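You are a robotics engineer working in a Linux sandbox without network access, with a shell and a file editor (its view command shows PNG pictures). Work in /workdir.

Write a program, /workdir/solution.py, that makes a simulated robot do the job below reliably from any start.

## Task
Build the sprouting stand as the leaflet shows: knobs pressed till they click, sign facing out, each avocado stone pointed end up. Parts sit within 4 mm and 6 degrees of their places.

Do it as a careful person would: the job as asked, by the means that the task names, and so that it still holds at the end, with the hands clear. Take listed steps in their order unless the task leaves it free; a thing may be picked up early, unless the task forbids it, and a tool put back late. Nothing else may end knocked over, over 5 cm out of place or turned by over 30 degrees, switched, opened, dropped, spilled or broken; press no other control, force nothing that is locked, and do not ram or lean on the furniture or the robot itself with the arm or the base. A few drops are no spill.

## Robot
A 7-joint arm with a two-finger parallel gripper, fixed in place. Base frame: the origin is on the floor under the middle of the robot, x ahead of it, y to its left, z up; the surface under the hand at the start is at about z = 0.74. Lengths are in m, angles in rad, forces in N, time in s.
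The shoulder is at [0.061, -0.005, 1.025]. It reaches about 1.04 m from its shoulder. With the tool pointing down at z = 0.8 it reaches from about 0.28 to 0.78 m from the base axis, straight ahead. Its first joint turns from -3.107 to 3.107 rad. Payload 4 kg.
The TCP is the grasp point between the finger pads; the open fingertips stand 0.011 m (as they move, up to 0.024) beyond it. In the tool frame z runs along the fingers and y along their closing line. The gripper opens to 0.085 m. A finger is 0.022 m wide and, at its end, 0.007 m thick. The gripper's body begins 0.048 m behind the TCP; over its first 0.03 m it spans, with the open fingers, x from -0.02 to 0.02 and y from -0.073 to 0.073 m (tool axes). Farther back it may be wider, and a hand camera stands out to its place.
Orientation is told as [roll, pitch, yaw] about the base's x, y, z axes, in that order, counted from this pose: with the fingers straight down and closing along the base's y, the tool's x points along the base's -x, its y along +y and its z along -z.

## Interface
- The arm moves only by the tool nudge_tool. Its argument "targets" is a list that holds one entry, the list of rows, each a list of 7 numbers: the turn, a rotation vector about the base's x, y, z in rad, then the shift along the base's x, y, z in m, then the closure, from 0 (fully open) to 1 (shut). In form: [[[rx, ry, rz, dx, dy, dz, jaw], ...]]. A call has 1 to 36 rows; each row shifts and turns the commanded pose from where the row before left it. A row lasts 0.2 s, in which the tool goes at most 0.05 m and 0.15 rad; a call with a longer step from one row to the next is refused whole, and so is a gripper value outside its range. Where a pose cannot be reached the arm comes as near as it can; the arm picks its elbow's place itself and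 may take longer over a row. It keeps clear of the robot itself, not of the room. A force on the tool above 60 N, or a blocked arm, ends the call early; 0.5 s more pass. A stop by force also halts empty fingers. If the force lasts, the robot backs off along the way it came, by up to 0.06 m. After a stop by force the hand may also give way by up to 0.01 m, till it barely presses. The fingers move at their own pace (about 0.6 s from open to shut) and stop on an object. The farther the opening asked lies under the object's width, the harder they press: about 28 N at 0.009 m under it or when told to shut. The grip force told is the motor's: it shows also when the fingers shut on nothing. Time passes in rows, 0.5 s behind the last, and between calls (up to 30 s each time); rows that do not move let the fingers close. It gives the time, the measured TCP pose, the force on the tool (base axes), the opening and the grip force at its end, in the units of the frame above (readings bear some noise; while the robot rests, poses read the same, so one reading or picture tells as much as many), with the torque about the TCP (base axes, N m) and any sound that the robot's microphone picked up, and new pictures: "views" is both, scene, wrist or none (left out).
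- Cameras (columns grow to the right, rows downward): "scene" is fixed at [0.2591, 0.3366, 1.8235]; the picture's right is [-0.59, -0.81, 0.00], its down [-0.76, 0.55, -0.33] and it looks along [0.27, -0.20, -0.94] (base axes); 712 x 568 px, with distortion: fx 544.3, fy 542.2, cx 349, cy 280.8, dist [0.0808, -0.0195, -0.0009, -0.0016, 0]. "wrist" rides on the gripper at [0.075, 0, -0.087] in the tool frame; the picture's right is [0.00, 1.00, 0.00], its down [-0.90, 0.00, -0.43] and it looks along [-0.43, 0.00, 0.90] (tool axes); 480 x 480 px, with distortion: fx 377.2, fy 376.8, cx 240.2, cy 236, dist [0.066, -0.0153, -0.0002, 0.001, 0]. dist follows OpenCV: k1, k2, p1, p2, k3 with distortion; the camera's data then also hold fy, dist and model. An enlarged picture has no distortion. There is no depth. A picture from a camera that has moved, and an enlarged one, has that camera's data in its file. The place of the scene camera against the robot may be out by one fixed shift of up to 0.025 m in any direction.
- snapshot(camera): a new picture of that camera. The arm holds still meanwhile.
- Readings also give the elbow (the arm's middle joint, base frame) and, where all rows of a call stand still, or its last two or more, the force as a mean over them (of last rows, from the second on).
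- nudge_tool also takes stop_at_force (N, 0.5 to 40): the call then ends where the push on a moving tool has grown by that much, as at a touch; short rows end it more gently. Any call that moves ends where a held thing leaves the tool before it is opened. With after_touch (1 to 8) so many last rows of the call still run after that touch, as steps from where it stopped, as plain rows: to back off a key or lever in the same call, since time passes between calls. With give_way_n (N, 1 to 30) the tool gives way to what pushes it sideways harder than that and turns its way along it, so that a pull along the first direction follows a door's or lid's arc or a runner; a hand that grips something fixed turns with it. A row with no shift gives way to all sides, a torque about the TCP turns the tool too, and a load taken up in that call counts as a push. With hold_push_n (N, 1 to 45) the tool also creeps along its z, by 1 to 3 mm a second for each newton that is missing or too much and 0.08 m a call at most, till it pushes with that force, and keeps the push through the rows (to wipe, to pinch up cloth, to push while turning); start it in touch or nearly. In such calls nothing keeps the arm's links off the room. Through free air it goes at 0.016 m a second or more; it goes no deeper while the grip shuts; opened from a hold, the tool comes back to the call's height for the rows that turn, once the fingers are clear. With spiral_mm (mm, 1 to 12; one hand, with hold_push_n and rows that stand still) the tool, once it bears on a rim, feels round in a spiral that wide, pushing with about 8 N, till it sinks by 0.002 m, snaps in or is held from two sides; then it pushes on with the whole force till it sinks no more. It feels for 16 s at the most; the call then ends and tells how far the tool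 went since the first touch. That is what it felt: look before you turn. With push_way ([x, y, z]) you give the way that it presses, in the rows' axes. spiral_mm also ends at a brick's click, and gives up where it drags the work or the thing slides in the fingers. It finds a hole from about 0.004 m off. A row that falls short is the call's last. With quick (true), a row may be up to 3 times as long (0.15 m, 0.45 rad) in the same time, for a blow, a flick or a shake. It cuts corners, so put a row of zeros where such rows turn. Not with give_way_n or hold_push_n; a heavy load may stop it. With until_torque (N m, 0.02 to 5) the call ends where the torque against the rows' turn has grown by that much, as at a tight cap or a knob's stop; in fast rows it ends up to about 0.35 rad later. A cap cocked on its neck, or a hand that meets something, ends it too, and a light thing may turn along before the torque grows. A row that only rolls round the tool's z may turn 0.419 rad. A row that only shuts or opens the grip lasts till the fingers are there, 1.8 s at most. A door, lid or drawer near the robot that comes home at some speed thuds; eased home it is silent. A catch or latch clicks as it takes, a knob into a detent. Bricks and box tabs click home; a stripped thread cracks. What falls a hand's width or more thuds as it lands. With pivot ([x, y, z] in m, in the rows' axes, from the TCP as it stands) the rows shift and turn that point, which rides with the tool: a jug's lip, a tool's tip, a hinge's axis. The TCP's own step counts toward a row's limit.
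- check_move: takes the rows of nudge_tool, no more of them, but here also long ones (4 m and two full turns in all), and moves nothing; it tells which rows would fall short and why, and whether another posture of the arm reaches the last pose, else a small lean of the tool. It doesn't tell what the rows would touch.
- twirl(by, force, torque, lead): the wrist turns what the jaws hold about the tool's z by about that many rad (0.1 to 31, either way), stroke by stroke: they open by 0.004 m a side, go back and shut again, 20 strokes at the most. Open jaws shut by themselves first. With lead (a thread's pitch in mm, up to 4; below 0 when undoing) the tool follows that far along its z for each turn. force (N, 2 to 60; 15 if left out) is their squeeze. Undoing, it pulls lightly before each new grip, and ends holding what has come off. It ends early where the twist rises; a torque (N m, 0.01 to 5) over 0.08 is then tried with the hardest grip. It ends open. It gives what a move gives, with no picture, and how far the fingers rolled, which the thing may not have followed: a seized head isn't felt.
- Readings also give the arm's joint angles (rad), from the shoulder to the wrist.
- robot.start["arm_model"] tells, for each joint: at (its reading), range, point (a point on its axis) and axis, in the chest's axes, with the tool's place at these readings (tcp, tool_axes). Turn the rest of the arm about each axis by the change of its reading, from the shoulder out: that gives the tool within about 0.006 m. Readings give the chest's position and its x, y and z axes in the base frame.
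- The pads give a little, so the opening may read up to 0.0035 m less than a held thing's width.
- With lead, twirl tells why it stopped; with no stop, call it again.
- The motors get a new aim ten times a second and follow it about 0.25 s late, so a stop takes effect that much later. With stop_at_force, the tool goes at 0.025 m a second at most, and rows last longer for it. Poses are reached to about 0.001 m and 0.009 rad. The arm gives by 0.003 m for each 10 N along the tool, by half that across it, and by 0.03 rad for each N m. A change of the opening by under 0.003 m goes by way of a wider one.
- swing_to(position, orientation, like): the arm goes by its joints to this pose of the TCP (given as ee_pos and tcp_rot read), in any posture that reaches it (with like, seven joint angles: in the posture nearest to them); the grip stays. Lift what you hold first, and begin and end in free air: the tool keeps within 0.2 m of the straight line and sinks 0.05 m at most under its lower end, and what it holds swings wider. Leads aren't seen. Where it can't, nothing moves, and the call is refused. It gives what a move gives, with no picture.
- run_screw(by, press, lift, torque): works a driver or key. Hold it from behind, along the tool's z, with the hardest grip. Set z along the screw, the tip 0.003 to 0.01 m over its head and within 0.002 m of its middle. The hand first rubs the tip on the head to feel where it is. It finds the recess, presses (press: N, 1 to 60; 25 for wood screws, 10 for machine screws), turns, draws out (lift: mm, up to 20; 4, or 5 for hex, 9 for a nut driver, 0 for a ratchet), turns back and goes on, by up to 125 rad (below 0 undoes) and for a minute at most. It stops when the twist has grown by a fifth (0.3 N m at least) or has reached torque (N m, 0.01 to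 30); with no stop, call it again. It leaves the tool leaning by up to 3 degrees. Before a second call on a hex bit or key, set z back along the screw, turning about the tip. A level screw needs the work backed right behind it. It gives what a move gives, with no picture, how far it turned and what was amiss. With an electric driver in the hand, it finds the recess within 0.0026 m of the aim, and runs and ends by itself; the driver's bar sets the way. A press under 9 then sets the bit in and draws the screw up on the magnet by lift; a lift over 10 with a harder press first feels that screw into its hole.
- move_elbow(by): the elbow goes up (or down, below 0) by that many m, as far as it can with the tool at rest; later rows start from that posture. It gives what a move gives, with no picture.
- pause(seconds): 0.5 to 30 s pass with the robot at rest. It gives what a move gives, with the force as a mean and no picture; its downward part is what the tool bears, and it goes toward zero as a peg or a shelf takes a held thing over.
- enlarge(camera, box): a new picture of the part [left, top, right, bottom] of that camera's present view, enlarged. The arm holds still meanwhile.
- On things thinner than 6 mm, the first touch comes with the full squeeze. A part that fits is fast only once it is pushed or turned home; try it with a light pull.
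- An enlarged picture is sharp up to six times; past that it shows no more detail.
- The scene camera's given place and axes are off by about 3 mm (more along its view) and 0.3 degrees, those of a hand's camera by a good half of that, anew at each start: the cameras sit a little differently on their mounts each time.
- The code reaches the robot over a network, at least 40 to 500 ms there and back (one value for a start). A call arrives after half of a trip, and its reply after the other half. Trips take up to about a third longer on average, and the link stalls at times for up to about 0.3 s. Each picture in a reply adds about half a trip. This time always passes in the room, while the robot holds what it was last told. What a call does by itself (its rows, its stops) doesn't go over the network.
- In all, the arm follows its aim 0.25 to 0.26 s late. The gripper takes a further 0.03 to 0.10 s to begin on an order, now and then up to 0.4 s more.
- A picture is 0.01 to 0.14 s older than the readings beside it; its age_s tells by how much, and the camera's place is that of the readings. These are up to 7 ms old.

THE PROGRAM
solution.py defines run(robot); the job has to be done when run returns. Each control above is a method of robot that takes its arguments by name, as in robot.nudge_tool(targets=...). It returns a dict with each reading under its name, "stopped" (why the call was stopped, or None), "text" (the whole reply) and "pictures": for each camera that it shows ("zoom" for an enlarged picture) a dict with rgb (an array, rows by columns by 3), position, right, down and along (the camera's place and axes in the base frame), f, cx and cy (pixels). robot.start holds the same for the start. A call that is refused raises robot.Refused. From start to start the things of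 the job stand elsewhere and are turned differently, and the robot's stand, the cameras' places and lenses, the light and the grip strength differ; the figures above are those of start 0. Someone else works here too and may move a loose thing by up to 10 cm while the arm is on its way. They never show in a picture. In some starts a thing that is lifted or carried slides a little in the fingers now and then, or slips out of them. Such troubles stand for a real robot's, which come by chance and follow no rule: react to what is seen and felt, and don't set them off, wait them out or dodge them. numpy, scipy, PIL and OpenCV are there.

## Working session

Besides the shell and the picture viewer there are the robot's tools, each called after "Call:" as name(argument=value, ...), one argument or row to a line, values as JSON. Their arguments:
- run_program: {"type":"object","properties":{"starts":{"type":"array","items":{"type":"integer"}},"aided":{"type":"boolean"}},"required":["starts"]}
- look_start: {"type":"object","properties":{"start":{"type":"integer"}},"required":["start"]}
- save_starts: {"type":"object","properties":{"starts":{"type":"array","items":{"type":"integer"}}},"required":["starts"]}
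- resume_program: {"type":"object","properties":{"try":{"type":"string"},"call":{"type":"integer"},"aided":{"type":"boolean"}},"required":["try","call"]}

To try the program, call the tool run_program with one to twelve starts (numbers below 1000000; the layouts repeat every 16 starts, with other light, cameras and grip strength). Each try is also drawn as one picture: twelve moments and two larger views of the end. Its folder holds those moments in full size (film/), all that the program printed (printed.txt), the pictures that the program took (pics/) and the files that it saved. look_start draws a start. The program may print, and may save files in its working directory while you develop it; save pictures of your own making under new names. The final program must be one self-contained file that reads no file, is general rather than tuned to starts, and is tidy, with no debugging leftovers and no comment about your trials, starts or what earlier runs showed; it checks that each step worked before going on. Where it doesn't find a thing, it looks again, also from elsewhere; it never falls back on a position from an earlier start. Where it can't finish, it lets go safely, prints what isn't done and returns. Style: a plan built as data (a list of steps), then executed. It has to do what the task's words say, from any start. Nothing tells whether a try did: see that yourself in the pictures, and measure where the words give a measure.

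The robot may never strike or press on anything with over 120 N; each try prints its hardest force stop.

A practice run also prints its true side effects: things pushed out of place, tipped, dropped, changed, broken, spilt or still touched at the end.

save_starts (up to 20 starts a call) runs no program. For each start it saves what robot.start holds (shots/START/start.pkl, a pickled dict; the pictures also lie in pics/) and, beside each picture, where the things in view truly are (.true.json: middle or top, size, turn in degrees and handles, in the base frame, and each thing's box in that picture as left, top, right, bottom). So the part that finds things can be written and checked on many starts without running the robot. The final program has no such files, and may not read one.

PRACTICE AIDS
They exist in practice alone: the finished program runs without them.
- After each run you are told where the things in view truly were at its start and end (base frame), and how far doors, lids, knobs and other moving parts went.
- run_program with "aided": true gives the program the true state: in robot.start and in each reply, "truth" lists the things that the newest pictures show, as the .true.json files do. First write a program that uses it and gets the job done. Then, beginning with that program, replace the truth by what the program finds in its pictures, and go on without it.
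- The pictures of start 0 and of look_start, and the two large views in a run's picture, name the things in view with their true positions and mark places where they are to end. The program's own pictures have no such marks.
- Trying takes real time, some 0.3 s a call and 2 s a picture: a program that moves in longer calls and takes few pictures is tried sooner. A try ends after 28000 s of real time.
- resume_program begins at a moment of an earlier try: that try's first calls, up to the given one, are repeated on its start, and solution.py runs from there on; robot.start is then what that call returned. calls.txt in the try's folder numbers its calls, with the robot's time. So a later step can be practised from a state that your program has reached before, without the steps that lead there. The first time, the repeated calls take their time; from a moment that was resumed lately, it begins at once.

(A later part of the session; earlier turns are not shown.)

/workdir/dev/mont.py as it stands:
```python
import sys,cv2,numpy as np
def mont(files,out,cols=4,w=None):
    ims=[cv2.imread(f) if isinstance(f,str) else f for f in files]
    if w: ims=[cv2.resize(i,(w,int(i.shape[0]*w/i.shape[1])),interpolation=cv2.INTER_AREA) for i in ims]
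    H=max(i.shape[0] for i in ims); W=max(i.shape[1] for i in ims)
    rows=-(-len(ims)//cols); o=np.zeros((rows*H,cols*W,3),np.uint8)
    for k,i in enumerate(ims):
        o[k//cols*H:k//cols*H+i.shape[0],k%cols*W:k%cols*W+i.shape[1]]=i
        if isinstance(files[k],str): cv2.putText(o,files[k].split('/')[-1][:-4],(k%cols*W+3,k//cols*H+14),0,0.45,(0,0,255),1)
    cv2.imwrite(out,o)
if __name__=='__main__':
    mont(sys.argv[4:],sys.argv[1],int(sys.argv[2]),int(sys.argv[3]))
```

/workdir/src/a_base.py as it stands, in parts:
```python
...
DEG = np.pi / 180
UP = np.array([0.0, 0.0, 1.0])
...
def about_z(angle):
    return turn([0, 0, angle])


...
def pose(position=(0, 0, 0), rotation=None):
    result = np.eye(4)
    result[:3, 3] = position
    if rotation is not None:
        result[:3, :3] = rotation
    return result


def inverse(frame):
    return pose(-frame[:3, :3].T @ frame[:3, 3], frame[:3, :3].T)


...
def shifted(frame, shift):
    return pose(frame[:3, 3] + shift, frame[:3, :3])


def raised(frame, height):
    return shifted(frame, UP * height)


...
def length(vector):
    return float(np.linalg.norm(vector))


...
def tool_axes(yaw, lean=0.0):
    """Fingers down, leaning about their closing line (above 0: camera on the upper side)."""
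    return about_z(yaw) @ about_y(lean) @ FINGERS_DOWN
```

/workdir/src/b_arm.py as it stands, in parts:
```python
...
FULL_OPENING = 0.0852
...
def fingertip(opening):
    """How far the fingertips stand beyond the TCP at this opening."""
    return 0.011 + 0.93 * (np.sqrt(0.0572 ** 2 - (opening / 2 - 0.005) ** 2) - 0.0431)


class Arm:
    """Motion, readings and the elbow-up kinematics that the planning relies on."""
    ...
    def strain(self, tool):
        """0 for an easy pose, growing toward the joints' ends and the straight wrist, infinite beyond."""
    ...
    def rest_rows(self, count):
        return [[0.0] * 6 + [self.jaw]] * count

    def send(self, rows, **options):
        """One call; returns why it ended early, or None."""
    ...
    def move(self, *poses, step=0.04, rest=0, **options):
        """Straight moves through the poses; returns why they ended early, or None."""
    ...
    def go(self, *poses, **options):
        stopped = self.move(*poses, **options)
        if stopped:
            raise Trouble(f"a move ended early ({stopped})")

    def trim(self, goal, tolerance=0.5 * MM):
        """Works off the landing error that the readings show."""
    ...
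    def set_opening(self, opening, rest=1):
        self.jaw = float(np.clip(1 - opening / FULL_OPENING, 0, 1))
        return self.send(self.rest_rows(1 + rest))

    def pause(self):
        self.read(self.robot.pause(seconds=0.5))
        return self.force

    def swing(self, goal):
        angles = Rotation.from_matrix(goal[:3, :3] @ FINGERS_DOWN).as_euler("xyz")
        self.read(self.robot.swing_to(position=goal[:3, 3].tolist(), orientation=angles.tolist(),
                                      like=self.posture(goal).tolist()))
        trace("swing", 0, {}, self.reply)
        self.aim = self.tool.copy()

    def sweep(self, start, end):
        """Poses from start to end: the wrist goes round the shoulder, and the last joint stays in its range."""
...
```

```bash
cd /workdir; grep -v '## change' runs/008*/printed.txt | sed -e 's/"joints allow[^"]*"//; s/.mean force[^]]*\].//; s/; the commanded pose now lies on the row.s line, as far along as the tool got//g; s/the force on the tool changed by as much as was asked/FS/g; s/q \[[^]]*\]//; s/\[, \]//; s/  */ /g' | awk '/^==|held|depth|TROUBLE|NO PLAN|stopped|click|thud|rel|reach/' | cut -c1-230 | head -90
```

```text
== board [0.554, 0.568, 0.79] lean 29.999999999999996 1.1349501953990442
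 held [([0.558, 0.104, 0.839], 90.0, 0), ([0.604, 0.565, 0.79], -3.0, 0)] expected [558.4 104.3 839.3]
 send 7 {'stop_at_force': 6} 34.4 [558.6 101.7 835.8] F [-0.5, 0.0, 0.2] w 56.0 39.4 stopped in row 4: FS [, "stopped in row 4: FS"]
 depth [ 0.6 1. 18.3]
 rel [120. 8. 57.] 90.0 0 [0.752, 0.842]
 rel [-340. 54. 50.] -3.0 0 [0.745, 0.835]
== board [0.604, 0.565, 0.79] lean 40.0 1.404461469900692
 held [([0.557, 0.344, 0.84], -90.0, 0), ([0.604, 0.565, 0.79], -3.0, 0)] expected [557.5 344.2 839.1]
 send 7 {'stop_at_force': 6} 75.1 [557.8 346.2 816. ] F [0.6, -0.5, 0.6] w 56.1 38.6 stopped in row 7: FS [, "stopped in row 7: FS"]
 depth [-0.2 1.2 1.4]
 rel [-120. 8. 57.] -90.0 0 [0.752, 0.842]
 rel [-340. 54. 50.] -3.0 0 [0.745, 0.835]
== sign [0.502, 0.571, 0.774] lean 14.999999999999998 0.5513465817489123
 held [([0.507, 0.223, 0.826], -90.0, 0)] expected [506.9 223.7 824.8]
 send 7 {'stop_at_force': 6} 106.0 [509. 221.6 813.2] F [0.3, 0.0, 1.5] w 4.0 35.1 stopped in row 7: FS [, "stopped in row 7: FS"]
 depth [0.4 0.4 1.1]
 rel [ 1. -41. 41.] -90.0 0 [0.752, 0.81]
== deck [0.682, 0.226, 0.758] lean 0.0 0.0
 held [([0.558, 0.225, 0.869], -90.0, 0)] expected [558.1 225.8 867.5]
 depth [-0.4 -0.4 -7.8]
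 rel [ 1. 8. 62.] -90.0 12 [0.77, 0.834]
== knob [0.405, 0.336, 0.75] lean 0.0 0.0
 held [([0.558, 0.102, 0.882], -91.0, 1), ([0.691, -0.135, 0.75], -93.0, 0)] expected [558.3 103.2 880.1]
 depth [-0.2 -0.3 -8.5]
 depth [ -0.1 0.5 -18.8]
 depth [ -0.2 0.2 -29.6]
 depth [ 0.1 -1.2 -38.9]
 depth [ 0.2 -0.7 -47.5]
 send 6 {'stop_at_force': 8} 170.5 [558.3 104.1 807.1] F [-1.5, -0.2, 0.8] w 22.3 38.9 stopped in row 4: FS [, "stopped in row 4: FS"]
 depth [ 0.3 -0.9 -47.7]
 send 6 {'stop_at_force': 8} 172.0 [559.7 105.1 807.3] F [-1.6, -0.4, 0.0] w 22.3 39.1 stopped in row 4: FS [, "stopped in row 4: FS"]
 depth [ 1.7 0.1 -47.5]
 send 6 {'stop_at_force': 8} 173.6 [558.9 104. 806.8] F [0.6, 0.3, 0.1] w 22.3 38.3 stopped in row 5: FS [, "stopped in row 5: FS"]
 depth [ 0.9 -1. -48. ]
 send 6 {'stop_at_force': 8} 175.0 [558.4 103.2 806.7] F [0.3, -1.0, 0.4] w 22.3 38.8 stopped in row 4: FS [, "stopped in row 4: FS"]
 depth [ 0.4 -1.8 -48.1]
 rel [127. 8. 50.] -91.0 12 [0.777, 0.802]
 rel [360. 141. 10.] -93.0 0 [0.74, 0.761]
== knob [0.691, -0.135, 0.75] lean 0.0 0.0
 held [([0.558, 0.098, 0.79], -91.0, 12), ([0.559, 0.347, 0.884], 112.0, 0)] expected [558.8 346.7 883. ]
 send 5 {'stop_at_force': 6} 213.3 [558.6 344.4 858.6] F [-0.1, 0.0, 1.5] w 21.6 38.7 stopped in row 5: FS [, "stopped in row 5: FS"]
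 depth [ 0.6 -0.6 3.8]
 send 6 {'stop_at_force': 8} 215.0 [558.8 345.3 858.8] F [-0.8, -0.8, 2.6] w 21.6 38.5 stopped in row 6: FS [, "stopped in row 6: FS"]
 depth [0.8 0.3 4. ]
 send 6 {'stop_at_force': 8} 216.9 [558.8 345.3 858.6] F [-2.0, 0.0, 4.1] w 21.6 39.1 stopped in row 6: FS [, "stopped in row 6: FS"]
 depth [0.8 0.3 3.8]
 send 6 {'stop_at_force': 8} 218.8 [559.1 344.8 858.5] F [-2.7, -1.5, 3.3] w 21.6 39.2 stopped in row 6: FS [, "stopped in row 6: FS"]
 depth [ 1.1 -0.2 3.7]
 send 6 {'stop_at_force': 8} 220.5 [559.2 344.4 858.4] F [-2.1, -1.6, 4.2] w 21.6 38.6 stopped in row 6: FS [, "stopped in row 6: FS"]
 depth [ 1.2 -0.6 3.6]
 send 6 {'stop_at_force': 8} 222.2 [558.7 344.6 858.4] F [-2.3, -0.5, 3.9] w 21.6 38.9 stopped in row 5: FS [, "stopped in row 5: FS"]
 depth [ 0.7 -0.4 3.6]
 send 6 {'stop_at_force': 8} 224.1 [558.8 344.5 858.4] F [-0.3, -0.9, 3.8] w 21.6 38.9 stopped in row 6: FS [, "stopped in row 6: FS"]
 depth [ 0.8 -0.5 3.6]
 send 6 {'stop_at_force': 8} 225.9 [558.7 343.7 858.4] F [-1.0, -0.6, 4.4] w 21.6 39.0 stopped in row 6: FS [, "stopped in row 6: FS"]
 depth [ 0.7 -1.3 3.6]
 send 6 {'stop_at_force': 8} 227.6 [558.7 345.1 857.5] F [-1.7, -1.0, 3.6] w 21.6 38.8 stopped in row 5: FS [, "stopped in row 5: FS"]
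 depth [0.7 0.1 2.7]
 rel [129. 7. 49.] -92.0 12 [0.777, 0.802]
 rel [-118. 8. 103.] 112.0 5 [0.831, 0.855]
== beaker [0.775, -0.091, 0.786] lean 14.999999999999998 0.5235987755982988
 held [([0.559, 0.228, 0.86], 0.0, 0), ([0.409, 0.069, 0.786], 137.0, 0), ([0.394, -0.03, 0.786], -113.0, 0)] expected [559.3 228.1 859.3]
 send 15 {'stop_at_force': 6} 262.9 [559. 224.1 879.4] F [-0.6, 0.5, -0.4] w 44.2 38.8 stopped in row 12: FS [, "stopped in row 12: FS"]
 depth [ 1. 1.7 19.6]
 rel [-1. 9. 97.] 0.0 1 [0.79, 0.883]
 rel [ 156. -141. 46.] 137.0 0 [0.74, 0.832]
 rel [ 255. -156. 46.] -113.0 0 [0.74, 0.832]
== beaker [0.409, 0.069, 0.786] lean 0.0 0.00799547346105554
 held [([0.556, 0.152, 0.86], 180.0, 2), ([0.409, 0.069, 0.786], 137.0, 0), ([0.394, -0.03, 0.786], -113.0, 0)] expected [557.3 152.5 861. ]
 send 15 {'stop_at_force': 6} 305.6 [558.9 151.9 874.2] F [0.3, 0.8, 0.0] w 43.9 38.3 stopped in row 12: FS [, "stopped in row 12: FS"]
 depth [ 0.9 -1.1 16.5]
 rel [57. 7. 76.] 177.0 48 [0.768, 0.865]
 rel [ 156. -141. 46.] 137.0 0 [0.74, 0.832]
 rel [ 255. -156. 46.] -113.0 0 [0.74, 0.832]
== beaker [0.394, -0.03, 0.786] lean 0.0 0.03109746893165985
 held [([0.557, 0.168, 0.816], 176.0, 49), ([0.409, 0.069, 0.786], 137.0, 0), ([0.556, 0.296, 0.861], -90.0, 0)] expected [556.5 296. 860.5]
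 send 15 {'stop_at_force': 6} 338.2 [558.9 298.4 892.9] F [1.5, -1.5, 0.2] w 43.9 39.1 stopped in row 8: FS [, "stopped in row 8: FS"]
 depth [ 0.9 1.4 35.2]
 rel [56. 7. 76.] 176.0 49 [0.768, 0.865]
 rel [ 156. -141. 46.] 137.0 0 [0.74, 0.832]
 rel [-73. 9. 76.] -89.0 1 [0.77, 0.863]
== collar [0.397, 0.219, 0.75] lean 0.0 0.12007923024421277
 held [([0.557, 0.228, 0.908], -90.0, 0), ([0.729, 0.025, 0.75], -57.0, 0), ([0.584, -0.036, 0.75], 15.0, 0)] expected [557.1 228. 909.4]
 depth [ 1.1 -1.2 -6.3]
 rel [-13. 8. 86.] -87.0 25 [0.806, 0.847]
 rel [200. 179. 10.] -57.0 0 [0.74, 0.76]
 rel [261. 34. 10.] 15.0 0 [0.74, 0.76]
== collar [0.729, 0.025, 0.75] lean 0.0 0.008268762787278608
 held [([0.558, 0.238, 0.826], -87.0, 25), ([0.558, 0.155, 0.907], 135.0, 0), ([0.584, -0.036, 0.75], 15.0, 0)] expected [557.8 154.7 907.8]
 depth [-2. -0.2 -8.9]
```

```bash
cd /workdir; python3 - <<'E'
import pickle,glob,numpy as np,sys,cv2
sys.path.insert(0,'dev')
from mont import mont
L=pickle.load(open(glob.glob('runs/008*/log.pkl')[0],'rb'))
H=[l for l in L if l[0].startswith('hand')]
print([l[0] for l in H])
mont([H[i][3]['rgb'][:,:,::-1] for i in(0,2,3,5,8,11,-1)]+[L[-1][3]['rgb'][:,:,::-1]],'pics/a.png',4,0)
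E
grep -n 'click\|thud\|TROUBLE\|NO PLAN' runs/008*/printed.txt | cut -c1-400
```

```text
['hand_board', 'hand_board', 'hand_sign', 'hand_deck', 'hand_knob', 'hand_knob', 'hand_beaker', 'hand_beaker', 'hand_beaker', 'hand_collar', 'hand_collar', 'hand_collar', 'hand_stone', 'hand_stone', 'hand_stone']
```

View /workdir/pics/a.png

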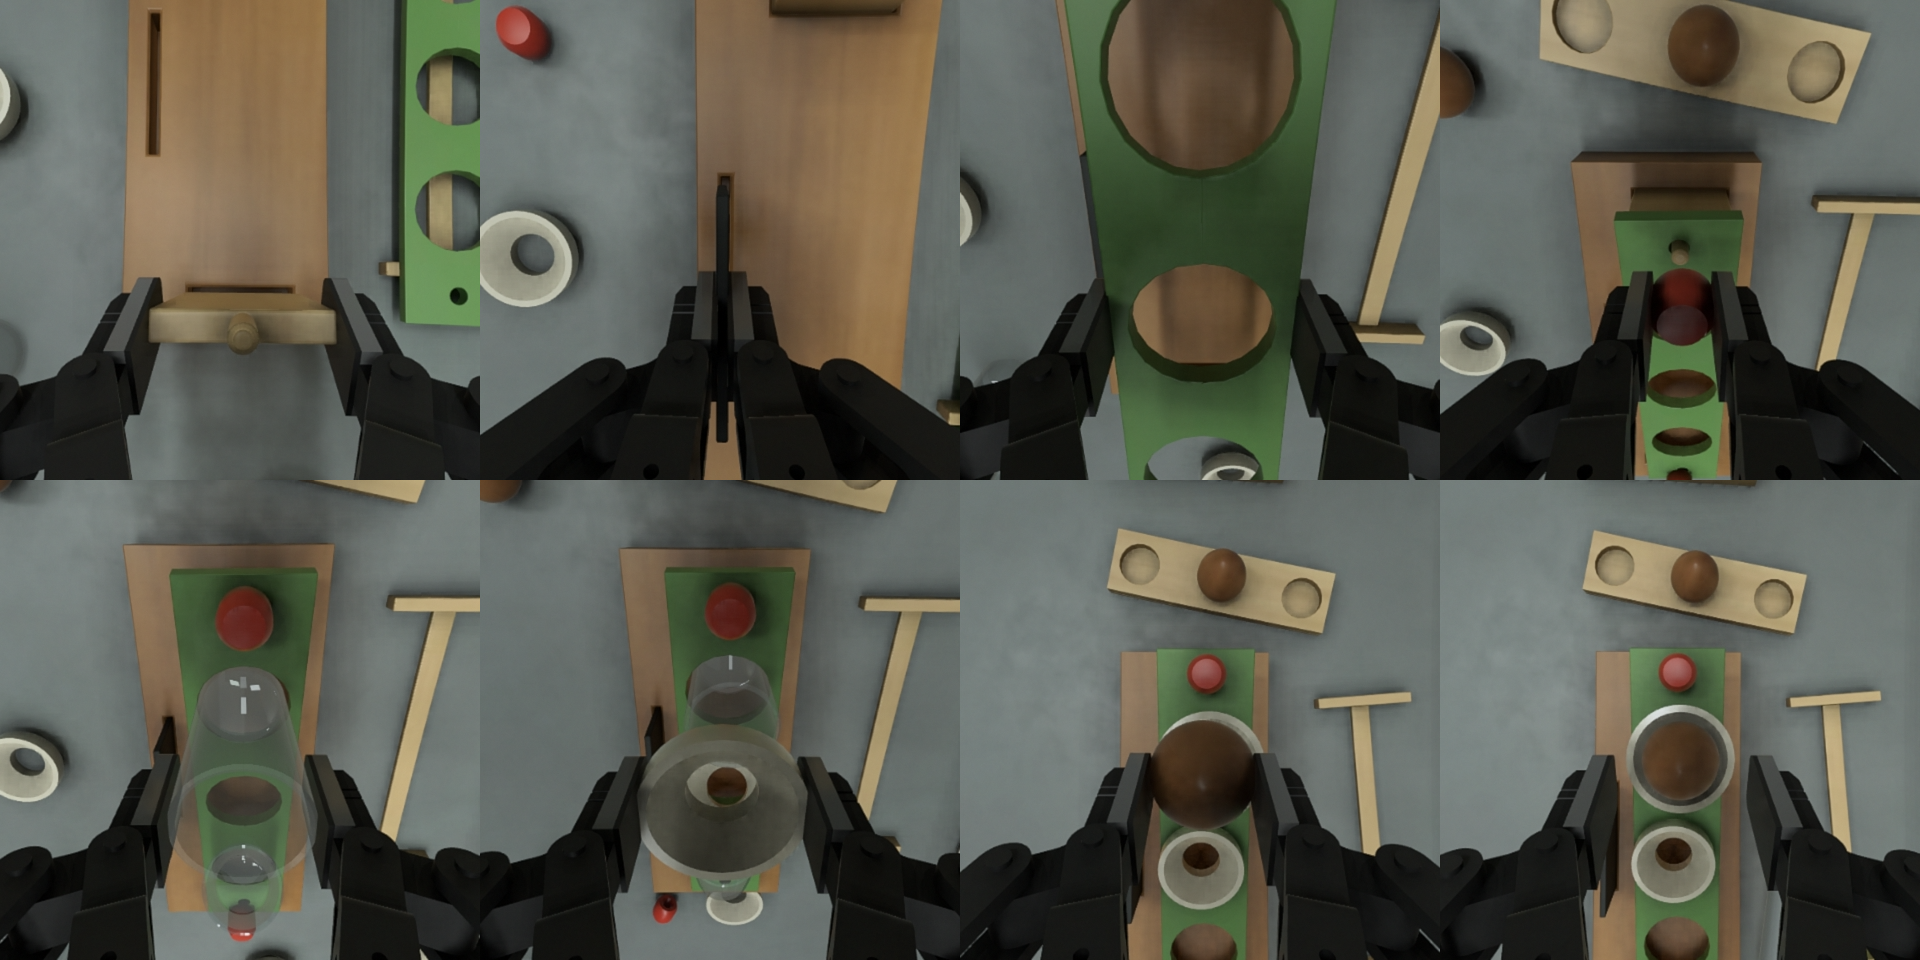

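```bash
cd /workdir; cat > dev/q2.py <<'E'
import pickle
np.set_printoptions(precision=1,suppress=True,linewidth=170)
LOG=[]
def trace(what,n,opt,r):
    extra=[l for l in r['text'].split('\n') if l.split(':')[0] not in('clock','ee_pos','tcp_rot','wrist_force','ft_torque','grip_width','grasp_force','joint angles','elbow','chest position','chest axes','mean force') and not l.startswith(('truth','joints allow','stopped'))]
    print('   ',what,n,opt or '',r['clock'],np.array(r['ee_pos'])*1e3,'F',r['wrist_force'],'w',round(r['grip_width']*1e3,1),r['grasp_force'],(r['stopped'] or '')[:60],extra or '')
    LOG.append({k:v for k,v in r.items() if k!='pictures'})
K=dict(board=(.056,[0,np.pi],.045,.06,.09),sign=(.004,[0,np.pi],.036,.048,.058),deck=(.058,[0,np.pi],-.004,.004,.008),knob=(.022,None,.003,.012,.021),
 beaker=(.044,None,.066,.08,.092),collar=(.054,None,.004,.014,.02),stone=(.038,None,.0155,.019,.046))
def run(robot):
    a=Arm(robot); log=[]
    def T(t): return pose([*t['centre'][:2],t['centre'][2]-t['size'][2]/2],about_z(t['yaw']*DEG))
    known={}
    for t in robot.start['truth']: known.setdefault(t['name'].split()[-1],[]).append(t)
    def upd(tr,k,i):
        c=[t for t in tr if t['name'].endswith(k) and t['foot_top_z'][0]<.756 and (k!='board' or t['foot_top_z'][0]<.748)]
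        if not c: print('  ## unseen',k); return
        t=min(c,key=lambda t:length(np.array(t['centre'])-known[k][i]['centre']))
        d=length(np.array(t['centre'])-known[k][i]['centre'])
        if d>.002: print('  ## moved',k,known[k][i]['centre'],'->',t['centre'],t['yaw'],t['tilt'])
        if d<.11: known[k][i]=t
    def shot(tag,box=None):
        r=robot.snapshot(camera='wrist') if box is None else robot.enlarge(camera='wrist',box=box)
        log.append((tag,a.tool.copy(),a.opening,list(r['pictures'].values())[0],r.get('truth')))
        return r['truth']
    seats=[('board',(.12,.008,.012)),('board',(-.12,.008,.012)),('sign',(0,-.0414,.012)),('deck',(0,.008,.082)),('knob',(.12,.008,.09)),('knob',(-.12,.008,.09))]+[(k,(x,.008,z)) for k,z in(('beaker',.03),('collar',.114),('stone',.119)) for x in(0,.072,-.072)]
    a.swing(pose([.5,.2,1.0],tool_axes(np.pi)))
    used={}
    def travel(goal):
        up=a.aim.copy(); up[2,3]=max(.97,up[2,3]); g=goal.copy(); g[2,3]=.97
        a.go(up,*a.sweep(up,g),goal,rest=1,step=.048)
    for kind,seat in seats:
      try:
        i=used[kind]=used.get(kind,-1)+1
        w,yaws,zlow,hc,hh=K[kind]
        def held(tr,G):
            c=[t for t in tr if t['name'].endswith(kind)]; e=(a.tool@inverse(G)@[0,0,hh/2,1])[:3]
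            if c:
                t=min(c,key=lambda t:length(t['centre']-e)); print('  held',a.tool[:3,:3].T@(t['centre']-e)*1e3,t['yaw'],t['tilt'],'w',round(a.opening*1e3,1))
        def plan():
            t=known[kind][i]; P=T(t); B=T(known['base'][0]); best=(np.inf,)
            for phi in (yaws or np.arange(0,6.28,np.pi/8)):
              for lean in np.arange(0,55,5)*DEG:
                R=tool_axes(phi,lean); tip=max(zlow+.011*np.sin(lean),0-1)
                c=np.array([0,0,hc]); tipp=c+R[:,2]*(hc-tip)/np.cos(lean)
                G=pose(tipp-R[:,2]*fingertip(w),R)
                s1=a.strain(P@G)+a.strain(raised(P@G,.18))
                if not np.isfinite(s1): continue
                for al in ([0] if kind=='sign' else [0,np.pi] if yaws else np.array([0,np.pi])-phi):
                    D=B@pose(seat,about_z(al))
                    c=s1+a.strain(D@G)+lean*2
                    if not yaws:
                        for k2,l in known.items():
                            for o in l:
                                if o is not t and k2 in('beaker',):
                                    v=inverse(P@G)@[*o['centre'][:2],.83,1]
                                    if abs(v[0])<.06 and abs(v[1])<.1 or (0<v[0]<.12 and abs(v[1])<.04): c+=3
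                    if c<best[0]: best=(c,P@G,D@G,lean,G)
            return best
        best=plan()
        if len(best)==1: print('NO PLAN',kind); continue
        print('==',kind,known[kind][i]['centre'],'lean',round(best[3]/DEG),round(best[0],2))
        a.jaw=float(max(0,1-(w+.018)/FULL_OPENING))
        travel(raised(best[1],.06)); upd(shot('pre_'+kind),kind,i)
        best=plan(); _,pick,put,lean,G=best
        travel(raised(pick,.06)) if length(pick[:2,3]-a.aim[:2,3])>.003 else None
        a.go(raised(pick,.02),pick,step=.02); a.trim(pick,.0008); held(a.reply['truth'],G)
        a.set_opening(w-.012,rest=0); a.holding=a.opening-.003; held(a.reply['truth'],G)
        a.go(raised(pick,.04),step=.02); held(a.reply['truth'],G)
        dep=dict(board=.018,sign=.018,deck=.02,knob=.012,beaker=.06,collar=.008,stone=.015)[kind]
        travel(raised(put,dep+.025))
        tr=shot('hand_'+kind); held(tr,G); upd(tr,'base',0)
        t=min([t for t in tr if t['name'].endswith(kind)],key=lambda t:length(t['centre']-a.tool[:3,3]))
        off=np.array(t['centre'])-(a.tool@inverse(G)@[0,0,hh/2,1])[:3]
        if length(off)>.0012: put=shifted(put,-off)
        pre=raised(put,dep+.003); a.go(pre,step=.02,rest=1); a.trim(pre)
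        st=a.move(raised(put,-.004),step=.005,stop_at_force=6 if kind!='stone' else 3)
        print('  depth',(a.tool[:3,3]-put[:3,3])*1e3)
        if a.tool[2,3]-put[2,3]>.005 and kind in('board','sign','deck','beaker'):
            a.send(a.rest_rows(2),hold_push_n=10,spiral_mm=5,push_way=[0,0,-1]); a.aim=a.tool.copy(); print('  depth',(a.tool[:3,3]-put[:3,3])*1e3)
        if kind=='knob':
            for F in (15,22,30,40):
                a.move(raised(put,-.015),step=.003,stop_at_force=F); print('  depth',(a.tool[:3,3]-put[:3,3])*1e3)
                if 'click' in a.reply['text']: break
        a.holding=None
        a.set_opening(w+.008,rest=0); a.go(raised(a.aim,.05),step=.03)
        tr=a.reply['truth']; B=T(known['base'][0])
        t=min([t for t in tr if t['name'].endswith(kind)],key=lambda t:length(t['centre']-a.tool[:3,3]))
        print('  rel',(inverse(B)@[*t['centre'],1])[:3]*1e3,t['yaw'],t['tilt'],t['foot_top_z'])
        if length((inverse(B)@[*t['centre'],1])[:3]-seat-UP*hh/2)>.008: print('FAILED')
      except Trouble as e:
        print('TROUBLE',e); a.holding=None; a.pause(); a.pause(); print([(t['centre'],t['yaw'],t['tilt']) for t in robot.snapshot(camera='scene')['truth'] if t['name'].endswith(kind)])
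        a.set_opening(.07); a.go(raised(a.aim,.05))
    travel(pose([.4,-.1,1.05],tool_axes(np.pi)))
    pickle.dump((log,LOG),open('log.pkl','wb'))
E
cat src/a_base.py src/b_arm.py dev/q2.py > solution.py
```

```text
(no output)
```

Call:
run_program(
  starts=[14,15,2,30],
  aided=true,
)

```text
start 14: the program ran to its end; ended at 398 s after 244 calls; force stops 0; side effects: none; picture: runs/009_start14/film.png
truly, at the start (base frame, m): slotted oak base middle [0.55, 0.225, 0.755], turned -90.0 degrees; end board middle [0.554, 0.568, 0.79], turned -3.0 degrees; end board middle [0.604, 0.565, 0.79], turned -3.0 degrees; chalk sign middle [0.502, 0.571, 0.774], turned -93.0 degrees; holed deck middle [0.682, 0.226, 0.758], turned -92.0 degrees; clear beaker middle [0.775, -0.091, 0.786], turned -104.0 degrees; sprouting collar middle [0.397, 0.219, 0.75], turned -79.0 degrees; avocado stone middle [0.423, 0.407, 0.763], turned -17.0 degrees; clear beaker middle [0.409, 0.069, 0.786], turned 137.0 degrees; sprouting collar middle [0.729, 0.025, 0.75], turned -57.0 degrees; avocado stone middle [0.57, 0.426, 0.767], turned -101.0 degrees; clear beaker middle [0.394, -0.03, 0.786], turned -113.0 degrees; sprouting collar middle [0.584, -0.036, 0.75], turned 15.0 degrees; avocado stone middle [0.682, 0.517, 0.763], turned 133.0 degrees; wooden knob middle [0.405, 0.336, 0.75], turned -126.0 degrees; wooden knob middle [0.691, -0.135, 0.75], turned -93.0 degrees
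truly, at the end (base frame, m): slotted oak base middle [0.55, 0.225, 0.755], turned -90.0 degrees; end board middle [0.558, 0.105, 0.797], turned 90.0 degrees; end board middle [0.558, 0.345, 0.797], turned 90.0 degrees; chalk sign middle [0.509, 0.226, 0.781], turned -90.0 degrees; holed deck middle [0.558, 0.225, 0.826], turned -90.0 degrees; clear beaker middle [0.559, 0.224, 0.816], turned 23.0 degrees; sprouting collar middle [0.558, 0.225, 0.864], turned -90.0 degrees; avocado stone middle [0.558, 0.225, 0.881], turned -89.0 degrees; clear beaker middle [0.558, 0.154, 0.816], turned 157.0 degrees; sprouting collar middle [0.558, 0.154, 0.864], turned 135.0 degrees; avocado stone middle [0.558, 0.154, 0.881], turned -89.0 degrees; clear beaker middle [0.557, 0.298, 0.816], turned -135.0 degrees; sprouting collar middle [0.558, 0.298, 0.864], turned -135.0 degrees; avocado stone middle [0.558, 0.298, 0.881], turned -176.0 degrees; wooden knob middle [0.558, 0.105, 0.841], turned -90.0 degrees; wooden knob middle [0.558, 0.345, 0.841], turned 112.0 degrees
55.9 [569.9 425.4 779.6] F [0.6, -0.3, 0.1] w 55.9 0.1  
    send 3  357.2 [570.3 426.3 783. ] F [0.8, 0.3, 0.0] w 55.9 0.0  
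  held [-0.3 -0.2  1. ] -101.0 0 w 55.9
    send 1  358.2 [570.3 426.1 783. ] F [-0.8, 0.9, 1.3] w 37.8 38.8  
  held [-0.1 -0.3  0. ] -101.0 1 w 37.8
    send 3  359.4 [570.8 424.9 823.8] F [-0.1, 0.4, -1.7] w 37.8 38.8  
  held [-0.8  0.3 -0.2] -101.0 1 w 37.8
    send 14  362.8 [557.1 151.3 939.5] F [0.2, 0.3, -1.0] w 37.8 38.5  
  held [-0.2 -0.1  0.5] -90.0 1 w 37.8
    send 3  364.2 [558.4 153.2 917.3] F [0.7, -1.0, 0.5] w 37.8 38.8  
    send 3  365.5 [557.6 152.3 915.4] F [-0.7, -0.2, 0.5] w 37.8 39.2  
    send 3  366.7 [557.7 153.5 915.7] F [0.0, -0.1, -1.0] w 37.8 38.9  
    send 3  367.9 [557.7 153.5 914.5] F [0.2, -0.1, 0.2] w 37.8 38.9  
    send 3  369.1 [558.3 152.7 914.4] F [0.6, -0.7, -1.3] w 37.8 38.5  
    send 5 {'stop_at_force': 3} 370.9 [557.9 152.6 897.2] F [-0.7, 0.5, 0.5] w 37.8 39.3 stopped in row 5: the force on the tool changed by as much a 
  depth [-0.1 -0.4  0.2]
    send 1  371.9 [557.9 152.6 897.2] F [0.0, -0.2, 0.1] w 45.9 0.0  
    send 2  372.9 [558.  152.6 946.6] F [-0.6, 0.2, 0.5] w 45.9 0.1  
  rel [ 71.   8. 141.] -89.0 4 [0.856, 0.906]
== stone [0.682, 0.517, 0.763] lean 25 0.87
    send 16  376.8 [675.3 509.5 840.6] F [-0.1, 0.3, -0.8] w 56.0 0.1  
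    send 4  378.4 [676.1 510.8 781. ] F [-0.9, 0.0, 0.6] w 56.0 0.0  
    send 3  379.7 [675.2 510.5 780.3] F [-0.9, 0.4, 0.0] w 56.0 0.2  
  held [-0.5 -0.1 -0.5] 133.0 0 w 56.0
    send 1  380.9 [675.2 510.5 780.1] F [-0.7, -1.4, -1.0] w 36.7 36.2  
  held [-0.4 -0.1 -0.7] 133.0 1 w 36.7
    send 3  382.1 [674.  507.6 820.2] F [0.0, 0.3, -0.5] w 36.7 36.0  
  held [ 0.1  0.1 -1.5] 133.0 1 w 36.7
    send 14  385.5 [555.6 285.6 940.3] F [0.6, -0.1, -0.9] w 36.7 36.1  
  held [ 0.8  0.3 -1. ] -180.0 1 w 36.7
    send 3  386.9 [555.3 286.1 916.9] F [1.0, 0.9, -0.2] w 36.7 36.0  
    send 3  388.2 [557.5 286.8 914.6] F [0.6, 0.7, -1.6] w 36.7 35.8  
    send 3  389.4 [557.5 286.6 916.9] F [-0.8, 0.3, -0.7] w 36.7 35.8  
    send 5 {'stop_at_force': 3} 391.2 [558.  286.4 899.5] F [0.1, -0.7, 1.4] w 36.1 33.1 stopped in row 5: the force on the tool changed by as much a 
  depth [ 0.3 -0.3  1.2]
    send 1  392.2 [558.  286.3 899.4] F [0.0, 0.0, 0.1] w 45.7 0.1  
    send 2  393.2 [558.2 286.8 951.4] F [0.2, 0.7, -0.5] w 45.7 0.0  
  rel [-73.   8. 141.] -176.0 5 [0.856, 0.907]
    send 18  397.5 [ 398.4 -102.8 1051.8] F [-0.3, 0.0, 0.2] w 45.7 0.1

start 15: the program ran to its end; ended at 358 s after 223 calls; force stops 0; side effects: none; picture: runs/009_start15/film.png
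truly, at the start (base frame, m): slotted oak base middle [0.571, 0.227, 0.755], turned -89.0 degrees; end board middle [0.53, 0.542, 0.79], turned 5.0 degrees; end board middle [0.58, 0.546, 0.79], turned 5.0 degrees; chalk sign middle [0.479, 0.538, 0.774], turned -85.0 degrees; holed deck middle [0.685, 0.225, 0.758], turned -90.0 degrees; clear beaker middle [0.324, -0.037, 0.786], turned 89.0 degrees; sprouting collar middle [0.519, -0.032, 0.75], turned 109.0 degrees; avocado stone middle [0.41, 0.375, 0.763], turned 153.0 degrees; clear beaker middle [0.656, 0.018, 0.786], turned 145.0 degrees; sprouting collar middle [0.408, 0.209, 0.75], turned -174.0 degrees; avocado stone middle [0.637, 0.422, 0.767], turned -82.0 degrees; clear beaker middle [0.668, -0.061, 0.786], turned 179.0 degrees; sprouting collar middle [0.738, -0.074, 0.75], turned -79.0 degrees; avocado stone middle [0.778, 0.561, 0.763], turned -179.0 degrees; wooden knob middle [0.459, 0.081, 0.75], turned -152.0 degrees; wooden knob middle [0.482, 0.166, 0.75], turned 72.0 degrees
truly, at the end (base frame, m): slotted oak base middle [0.571, 0.227, 0.755], turned -89.0 degrees; end board middle [0.582, 0.107, 0.797], turned 91.0 degrees; end board middle [0.577, 0.347, 0.797], turned 91.0 degrees; chalk sign middle [0.53, 0.227, 0.781], turned -89.0 degrees; holed deck middle [0.579, 0.227, 0.826], turned -89.0 degrees; clear beaker middle [0.58, 0.227, 0.816], turned -66.0 degrees; sprouting collar middle [0.58, 0.227, 0.864], turned 159.0 degrees; avocado stone middle [0.58, 0.228, 0.881], turned -89.0 degrees; clear beaker middle [0.58, 0.155, 0.816], turned 158.0 degrees; sprouting collar middle [0.581, 0.155, 0.864], turned 159.0 degrees; avocado stone middle [0.581, 0.155, 0.881], turned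 -20.0 degrees; clear beaker middle [0.578, 0.3, 0.816], turned -156.0 degrees; sprouting collar middle [0.577, 0.3, 0.864], turned 23.0 degrees; avocado stone middle [0.577, 0.3, 0.881], turned -137.0 degrees; wooden knob middle [0.582, 0.107, 0.841], turned -89.0 degrees; wooden knob middle [0.577, 0.348, 0.841], turned 159.0 degrees
1, 0.6, -1.1] w 46.0 0.1  
  rel [ -0.8   9.  141. ] -89.0 4 [0.856, 0.906]
== stone [0.637, 0.422, 0.767] lean 10 0.35
    send 14  316.3 [632.9 420.6 842.3] F [-0.5, 0.2, -0.7] w 56.1 0.0  
    send 5  318.2 [634.6 420.1 783.2] F [0.2, 0.5, 0.0] w 56.1 0.0  
  held [-0.5 -0.4 -0.5] -82.0 0 w 56.1
    send 1  319.2 [634.4 420.2 782.9] F [0.3, -0.5, -0.4] w 36.5 35.2  
  held [ 0.5  0.3 -0.6] -82.0 2 w 36.5
    send 3  320.4 [633.8 419.8 823.5] F [-0.6, 0.5, -0.4] w 36.5 34.8  
  held [-0.1  0.6 -1.1] -82.0 2 w 36.5
    send 15  324.1 [581.6 150.5 938.7] F [0.5, 0.3, 0.0] w 36.5 34.6  
  held [ 0.2  0.5 -1.9] -19.0 0 w 36.5
    send 3  325.5 [580.4 150.5 914.6] F [-0.4, -0.6, 0.1] w 36.5 35.0  
    send 3  326.7 [579.6 152.  914.6] F [-0.3, 0.1, 0.0] w 36.5 34.6  
    send 5 {'stop_at_force': 3} 328.4 [579.3 151.9 898.5] F [-0.7, -0.6, 1.0] w 36.5 34.6 stopped in row 5: the force on the tool changed by as much a 
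  depth [-0.5  0.3  1.8]
    send 1  329.5 [578.9 152.2 898.4] F [0.2, 0.7, 0.7] w 45.9 0.1  
    send 2  330.5 [578.7 151.9 947.6] F [0.6, -0.1, 0.5] w 45.9 0.0  
  rel [ 72.2   8.7 141. ] -20.0 4 [0.856, 0.906]
== stone [0.778, 0.561, 0.763] lean 40 1.75
    send 18  334.9 [765.5 548.8 839.4] F [-0.1, 0.5, -2.1] w 55.8 0.1  
    send 4  336.5 [765.8 548.9 778.8] F [-0.4, -0.3, 0.9] w 55.8 0.0  
  held [ 0.3  0.4 -0.9] -179.0 0 w 55.8
    send 1  338.2 [766.  548.9 779.5] F [-0.1, 1.0, 0.0] w 34.7 31.0  
  held [ 0.3 -0.4 -0. ] -180.0 1 w 34.7
    send 3  339.5 [766.7 548.6 818.7] F [-0.3, -0.3, -1.1] w 34.7 30.3  
  held [-0.   0.3 -0.1] 180.0 1 w 34.7
    send 16  343.3 [580.2 281.  941.1] F [0.4, -0.5, -0.2] w 34.7 30.1  
  held [ 0.8  0.1 -0.2] -135.0 1 w 34.7
    send 3  344.8 [578.4 282.1 917.6] F [0.6, -0.7, -0.2] w 34.7 30.1  
    send 3  346.0 [578.2 281.1 916.6] F [0.5, -0.1, -0.6] w 34.7 30.2  
    send 3  347.2 [578.  282.3 916.9] F [0.0, 0.3, -0.3] w 34.7 30.3  
    send 3  348.5 [578.5 282.2 916.3] F [0.8, 1.1, -1.2] w 34.7 30.3  
    send 3  349.7 [578.6 282.2 916.5] F [-0.6, 0.4, -0.9] w 34.7 29.5  
    send 5 {'stop_at_force': 3} 351.5 [577.2 281.3 898.7] F [0.2, -1.0, -0.5] w 34.7 30.3 stopped in row 5: the force on the tool changed by as much a 
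  depth [-0.8 -0.4 -0.1]
    send 1  352.5 [577.3 281.3 898.7] F [0.1, -0.2, 0.0] w 46.5 0.1  
    send 2  353.6 [578.2 280.5 949.6] F [0.0, 0.6, 0.2] w 46.5 0.1  
  rel [-72.9   7.3 141. ] -137.0 4 [0.857, 0.906]
    send 18  357.8 [ 400.2 -101.4 1048.8] F [0.0, 0.1, 0.3] w 46.5 0.0

start 2: the program ran to its end; ended at 399 s after 200 calls; force stops 0; side effects: none; picture: runs/009_start2/film.png
truly, at the start (base frame, m): slotted oak base middle [0.553, 0.292, 0.755], turned -92.0 degrees; end board middle [0.459, 0.61, 0.79], turned -33.0 degrees; end board middle [0.501, 0.583, 0.79], turned -33.0 degrees; chalk sign middle [0.415, 0.639, 0.774], turned -123.0 degrees; holed deck middle [0.677, 0.287, 0.758], turned -95.0 degrees; clear beaker middle [0.329, 0.155, 0.786], turned 172.0 degrees; sprouting collar middle [0.404, 0.273, 0.75], turned -6.0 degrees; avocado stone middle [0.394, 0.46, 0.763], turned 6.0 degrees; clear beaker middle [0.708, 0.082, 0.786], turned -72.0 degrees; sprouting collar middle [0.604, 0.066, 0.75], turned -13.0 degrees; avocado stone middle [0.57, 0.48, 0.767], turned -90.0 degrees; clear beaker middle [0.437, 0.068, 0.786], turned 130.0 degrees; sprouting collar middle [0.598, -0.029, 0.75], turned 75.0 degrees; avocado stone middle [0.699, 0.597, 0.763], turned -2.0 degrees; wooden knob middle [0.42, 0.394, 0.75], turned -136.0 degrees; wooden knob middle [0.513, 0.07, 0.75], turned -174.0 degrees
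truly, at the end (base frame, m): slotted oak base middle [0.553, 0.292, 0.755], turned -92.0 degrees; end board middle [0.459, 0.61, 0.79], turned -33.0 degrees; end board middle [0.501, 0.583, 0.79], turned -33.0 degrees; chalk sign middle [0.512, 0.293, 0.781], turned -92.0 degrees; holed deck middle [0.561, 0.292, 0.774], turned -92.0 degrees; clear beaker middle [0.561, 0.292, 0.816], turned 156.0 degrees; sprouting collar middle [0.561, 0.292, 0.864], turned 132.0 degrees; avocado stone middle [0.561, 0.292, 0.881], turned 156.0 degrees; clear beaker middle [0.559, 0.219, 0.816], turned -92.0 degrees; sprouting collar middle [0.559, 0.219, 0.864], turned 156.0 degrees; avocado stone middle [0.559, 0.219, 0.881], turned -49.0 degrees; clear beaker middle [0.563, 0.364, 0.816], turned -92.0 degrees; sprouting collar middle [0.563, 0.364, 0.864], turned -99.0 degrees; avocado stone middle [0.563, 0.364, 0.881], turned 42.0 degrees; wooden knob middle [0.557, 0.17, 0.788], turned -111.0 degrees; wooden knob middle [0.565, 0.411, 0.788], turned -113.0 degrees
347.9 [569.7 478.1 782.8] F [-0.1, 0.6, 0.3] w 56.1 0.0  
    send 3  349.4 [568.6 478.9 782.5] F [0.3, -0.2, -0.5] w 56.4 0.0  
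  held [ 0.   0.2 -0.4] -90.0 0 w 56.4
    send 1  350.8 [568.6 478.9 782.7] F [-0.4, 0.1, 0.2] w 36.5 28.9  
  held [ 0.   0.2 -0.2] -90.0 0 w 36.5
    send 3  352.3 [568.  479.3 822.5] F [-0.3, 0.6, -0.7] w 36.5 29.0  
  held [ 0.2 -0.5 -0.3] -90.0 0 w 36.5
    send 14  356.0 [556.4 217.8 939.1] F [0.7, -0.1, 0.0] w 36.5 29.7  
  held [ 0.5 -0.4 -0.7] -47.0 0 w 36.5
    send 3  358.1 [557.8 217.9 916.1] F [0.1, -0.4, -1.3] w 36.5 29.0  
    send 3  359.6 [557.7 218.  916.3] F [0.0, 0.5, 0.1] w 36.5 29.4  
    send 3  361.1 [557.7 218.  916.3] F [0.8, -0.5, 0.1] w 36.5 29.2  
    send 3  362.6 [558.8 218.7 915.3] F [-0.5, -0.1, -0.7] w 36.5 29.1  
    send 3  364.2 [559.  218.8 916.3] F [0.0, -0.3, 0.1] w 36.5 29.3  
    send 5 {'stop_at_force': 3} 366.4 [559.  217.3 897.9] F [-0.2, 0.0, 0.2] w 36.5 29.2 stopped in row 5: the force on the tool changed by as much a 
  depth [ 0.6 -0.7  0. ]
    send 1  367.7 [559.1 217.4 897.8] F [0.7, -0.6, -1.0] w 46.3 0.1  
    send 2  369.0 [558.6 216.3 948.2] F [-0.1, 0.5, -0.6] w 46.3 0.0  
  rel [ 72.7   8.5 141. ] -49.0 4 [0.857, 0.906]
== stone [0.699, 0.597, 0.763] lean 35 1.25
    send 17  373.6 [688.9 587.5 837.9] F [0.5, -0.3, 0.9] w 56.6 0.1  
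    send 5  376.2 [688.5 587.5 779.9] F [-0.2, 0.4, 0.6] w 56.6 0.1  
  held [-0.4  0.2 -0.7] -2.0 0 w 56.6
    send 1  377.5 [688.3 587.3 779.8] F [-0.5, 0.6, -0.3] w 36.0 26.1  
  held [-0.1  0.2 -0.6] -2.0 0 w 36.0
    send 3  379.0 [688.2 587.3 819.7] F [0.3, -0.1, -0.3] w 36.0 26.8  
  held [ 0.6 -0.5 -0.3] -2.0 0 w 36.0
    send 14  382.8 [564.9 349.9 939. ] F [0.1, -0.4, -0.9] w 35.4 25.9  
  held [ 0.4  0.5 -0. ] 43.0 0 w 35.4
    send 3  385.1 [564.6 349.1 916. ] F [-0.6, 0.2, -0.3] w 35.4 26.0  
    send 3  386.6 [563.4 349.5 917.4] F [0.2, 0.0, 0.9] w 35.4 26.9  
    send 3  388.3 [562.1 348.7 917.3] F [0.0, 0.5, -0.4] w 35.4 26.1  
    send 3  389.8 [563.  348.7 917. ] F [-0.3, 0.5, -1.6] w 35.4 26.0  
    send 5 {'stop_at_force': 3} 391.9 [561.5 349.4 899. ] F [0.1, 0.1, 0.4] w 35.4 26.2 stopped in row 5: the force on the tool changed by as much a 
  depth [-1.5  0.6 -0.2]
    send 1  393.3 [562.1 349.  899. ] F [-0.2, 0.4, 0.8] w 45.5 0.1  
    send 2  394.6 [562.5 349.1 950.6] F [0.0, 0.2, -0.3] w 45.5 0.0  
  rel [-72.3   7.5 141. ] 42.0 3 [0.857, 0.906]
    send 18  399.1 [ 401.7  -99.5 1050.1] F [-0.3, 1.5, 0.1] w 45.5 0.0

start 30: the program ran to its end; ended at 473 s after 224 calls; force stops 0; side effects: none; picture: runs/009_start30/film.png
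truly, at the start (base frame, m): slotted oak base middle [0.55, 0.225, 0.755], turned -90.0 degrees; end board middle [0.554, 0.568, 0.79], turned -3.0 degrees; end board middle [0.604, 0.565, 0.79], turned -3.0 degrees; chalk sign middle [0.502, 0.571, 0.774], turned -93.0 degrees; holed deck middle [0.682, 0.226, 0.758], turned -92.0 degrees; clear beaker middle [0.775, -0.091, 0.786], turned -104.0 degrees; sprouting collar middle [0.397, 0.219, 0.75], turned -79.0 degrees; avocado stone middle [0.423, 0.408, 0.763], turned -17.0 degrees; clear beaker middle [0.409, 0.07, 0.786], turned 137.0 degrees; sprouting collar middle [0.729, 0.025, 0.75], turned -57.0 degrees; avocado stone middle [0.57, 0.426, 0.767], turned -101.0 degrees; clear beaker middle [0.394, -0.03, 0.786], turned -113.0 degrees; sprouting collar middle [0.584, -0.036, 0.75], turned 15.0 degrees; avocado stone middle [0.682, 0.517, 0.763], turned 133.0 degrees; wooden knob middle [0.405, 0.336, 0.75], turned -126.0 degrees; wooden knob middle [0.691, -0.135, 0.75], turned -93.0 degrees
truly, at the end (base frame, m): slotted oak base middle [0.55, 0.225, 0.755], turned -90.0 degrees; end board middle [0.558, 0.105, 0.797], turned 90.0 degrees; end board middle [0.602, 0.566, 0.79], turned -3.0 degrees; chalk sign middle [0.509, 0.225, 0.781], turned -90.0 degrees; holed deck middle [0.559, 0.223, 0.803], turned -91.0 degrees; clear beaker middle [0.56, 0.223, 0.816], turned 13.0 degrees; sprouting collar middle [0.559, 0.223, 0.864], turned -92.0 degrees; avocado stone middle [0.559, 0.223, 0.881], turned -88.0 degrees; clear beaker middle [0.558, 0.152, 0.816], turned 151.0 degrees; sprouting collar middle [0.558, 0.153, 0.864], turned 134.0 degrees; avocado stone middle [0.558, 0.153, 0.881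], turned -91.0 degrees; clear beaker middle [0.562, 0.294, 0.816], turned -134.0 degrees; sprouting collar middle [0.563, 0.294, 0.864], turned -134.0 degrees; avocado stone middle [0.682, 0.518, 0.763], turned 133.0 degrees; wooden knob middle [0.558, 0.106, 0.843], turned -94.0 degrees; wooden knob middle [0.458, 0.408, 0.751], turned 124.0 degrees
 send 3  421.0 [557.7 225.3 915.3] F [0.4, -0.1, -0.8] w 37.9 44.7  
    send 5 {'stop_at_force': 3} 423.1 [557.9 224.8 896.9] F [-0.3, 0.1, 0.3] w 37.9 44.3 stopped in row 5: the force on the tool changed by as much a 
  depth [-0.1 -0.2 -0.1]
    send 1  424.5 [557.5 225.1 897. ] F [0.3, -0.3, -0.1] w 45.7 0.1  
    send 2  425.8 [557.5 224.1 947.8] F [-0.5, -0.9, -0.4] w 45.7 0.0  
  rel [  2.   9. 141.] -88.0 4 [0.856, 0.906]
== stone [0.57, 0.426, 0.767] lean 0 0.0
    send 11  429.1 [569.8 426.3 842.6] F [0.1, 0.3, -0.4] w 55.7 0.1  
    send 4  431.6 [570.1 426.4 781.4] F [-0.5, 0.8, 0.4] w 56.0 0.1  
  held [-0.3  0.  -0.6] -101.0 0 w 56.0
    send 1  433.2 [570.  426.4 781.8] F [0.3, 0.3, 1.0] w 37.9 44.3  
  held [-0.3  0.1 -0.2] -101.0 1 w 37.9
    send 3  434.8 [570.  425.3 821.4] F [-0.1, -0.2, -0.8] w 37.9 44.6  
  held [-0.3  0.1 -0.6] -101.0 1 w 37.9
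    send 14  438.6 [558.7 152.7 937.2] F [1.1, 0.4, -0.4] w 37.9 44.3  
  held [ 0.3  0.3 -0.8] -90.0 1 w 37.9
    send 3  440.9 [557.7 153.1 914.4] F [0.1, 0.7, -0.4] w 37.9 44.3  
    send 5 {'stop_at_force': 3} 443.0 [558.3 152.  896.9] F [-1.7, -0.2, 0.6] w 37.9 44.1 stopped in row 5: the force on the tool changed by as much a 
  depth [ 0.3 -1.  -0.1]
    send 1  444.4 [558.3 152.  896.9] F [-0.6, -0.4, -0.3] w 45.3 0.1  
    send 2  445.7 [556.6 153.1 948.1] F [1.1, -0.6, -0.5] w 45.3 0.1  
  rel [ 72.   8. 141.] -91.0 4 [0.857, 0.906]
== stone [0.682, 0.517, 0.763] lean 25 0.87
    send 16  449.9 [674.3 510.8 838.2] F [1.0, -0.3, -0.9] w 55.5 0.0  
    send 4  452.4 [674.3 511.1 779.8] F [0.3, 0.6, 0.8] w 55.5 0.2  
    send 3  453.9 [674.3 511.1 780.2] F [0.2, -0.1, -1.2] w 55.9 0.0  
    send 3  455.4 [674.6 510.  781.5] F [0.9, -0.2, 0.0] w 55.6 0.1  
  held [-0.4 -0.1  0.9] 133.0 0 w 55.6
    send 1  456.8 [674.5 510.  781.2] F [0.7, 0.0, 0.4] w 36.3 40.3  
  held [0.5 0.6 1. ] 133.0 1 w 36.3
    send 3  458.3 [674.  509.3 820.6] F [-0.3, 0.6, -1.1] w 36.3 40.3  
  held [ 0.9 -0.2  0.5] 133.0 1 w 36.3
    send 14  460.6 [662.9 469.7 968.7] F [-1.0, 0.6, -0.6] w 25.8 0.1 stopped in row 7: the held thing left the tool; the commande 
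TROUBLE the part left the fingers
[([0.559, 0.223, 0.881], -88.0, 4), ([0.558, 0.153, 0.881], -91.0, 4), ([0.682, 0.518, 0.763], 133.0, 0)]
    send 2  466.0 [665.4 467.5 970.1] F [0.2, 0.5, -0.9] w 70.3 0.0  
    send 2  467.4 [ 664.5  468.  1020.1] F [-0.7, 0.5, -0.3] w 70.3 0.2  
    send 22  472.7 [ 403.4 -104.4 1049.7] F [-0.4, 1.0, -0.1] w 70.3 0.0
```

```bash
cd /workdir; ls runs
```

```text
002_start0
003_start14
004_start14
005_start14
006_start13
007_start14
008_start14
009_start14
009_start15
009_start2
009_start30
```

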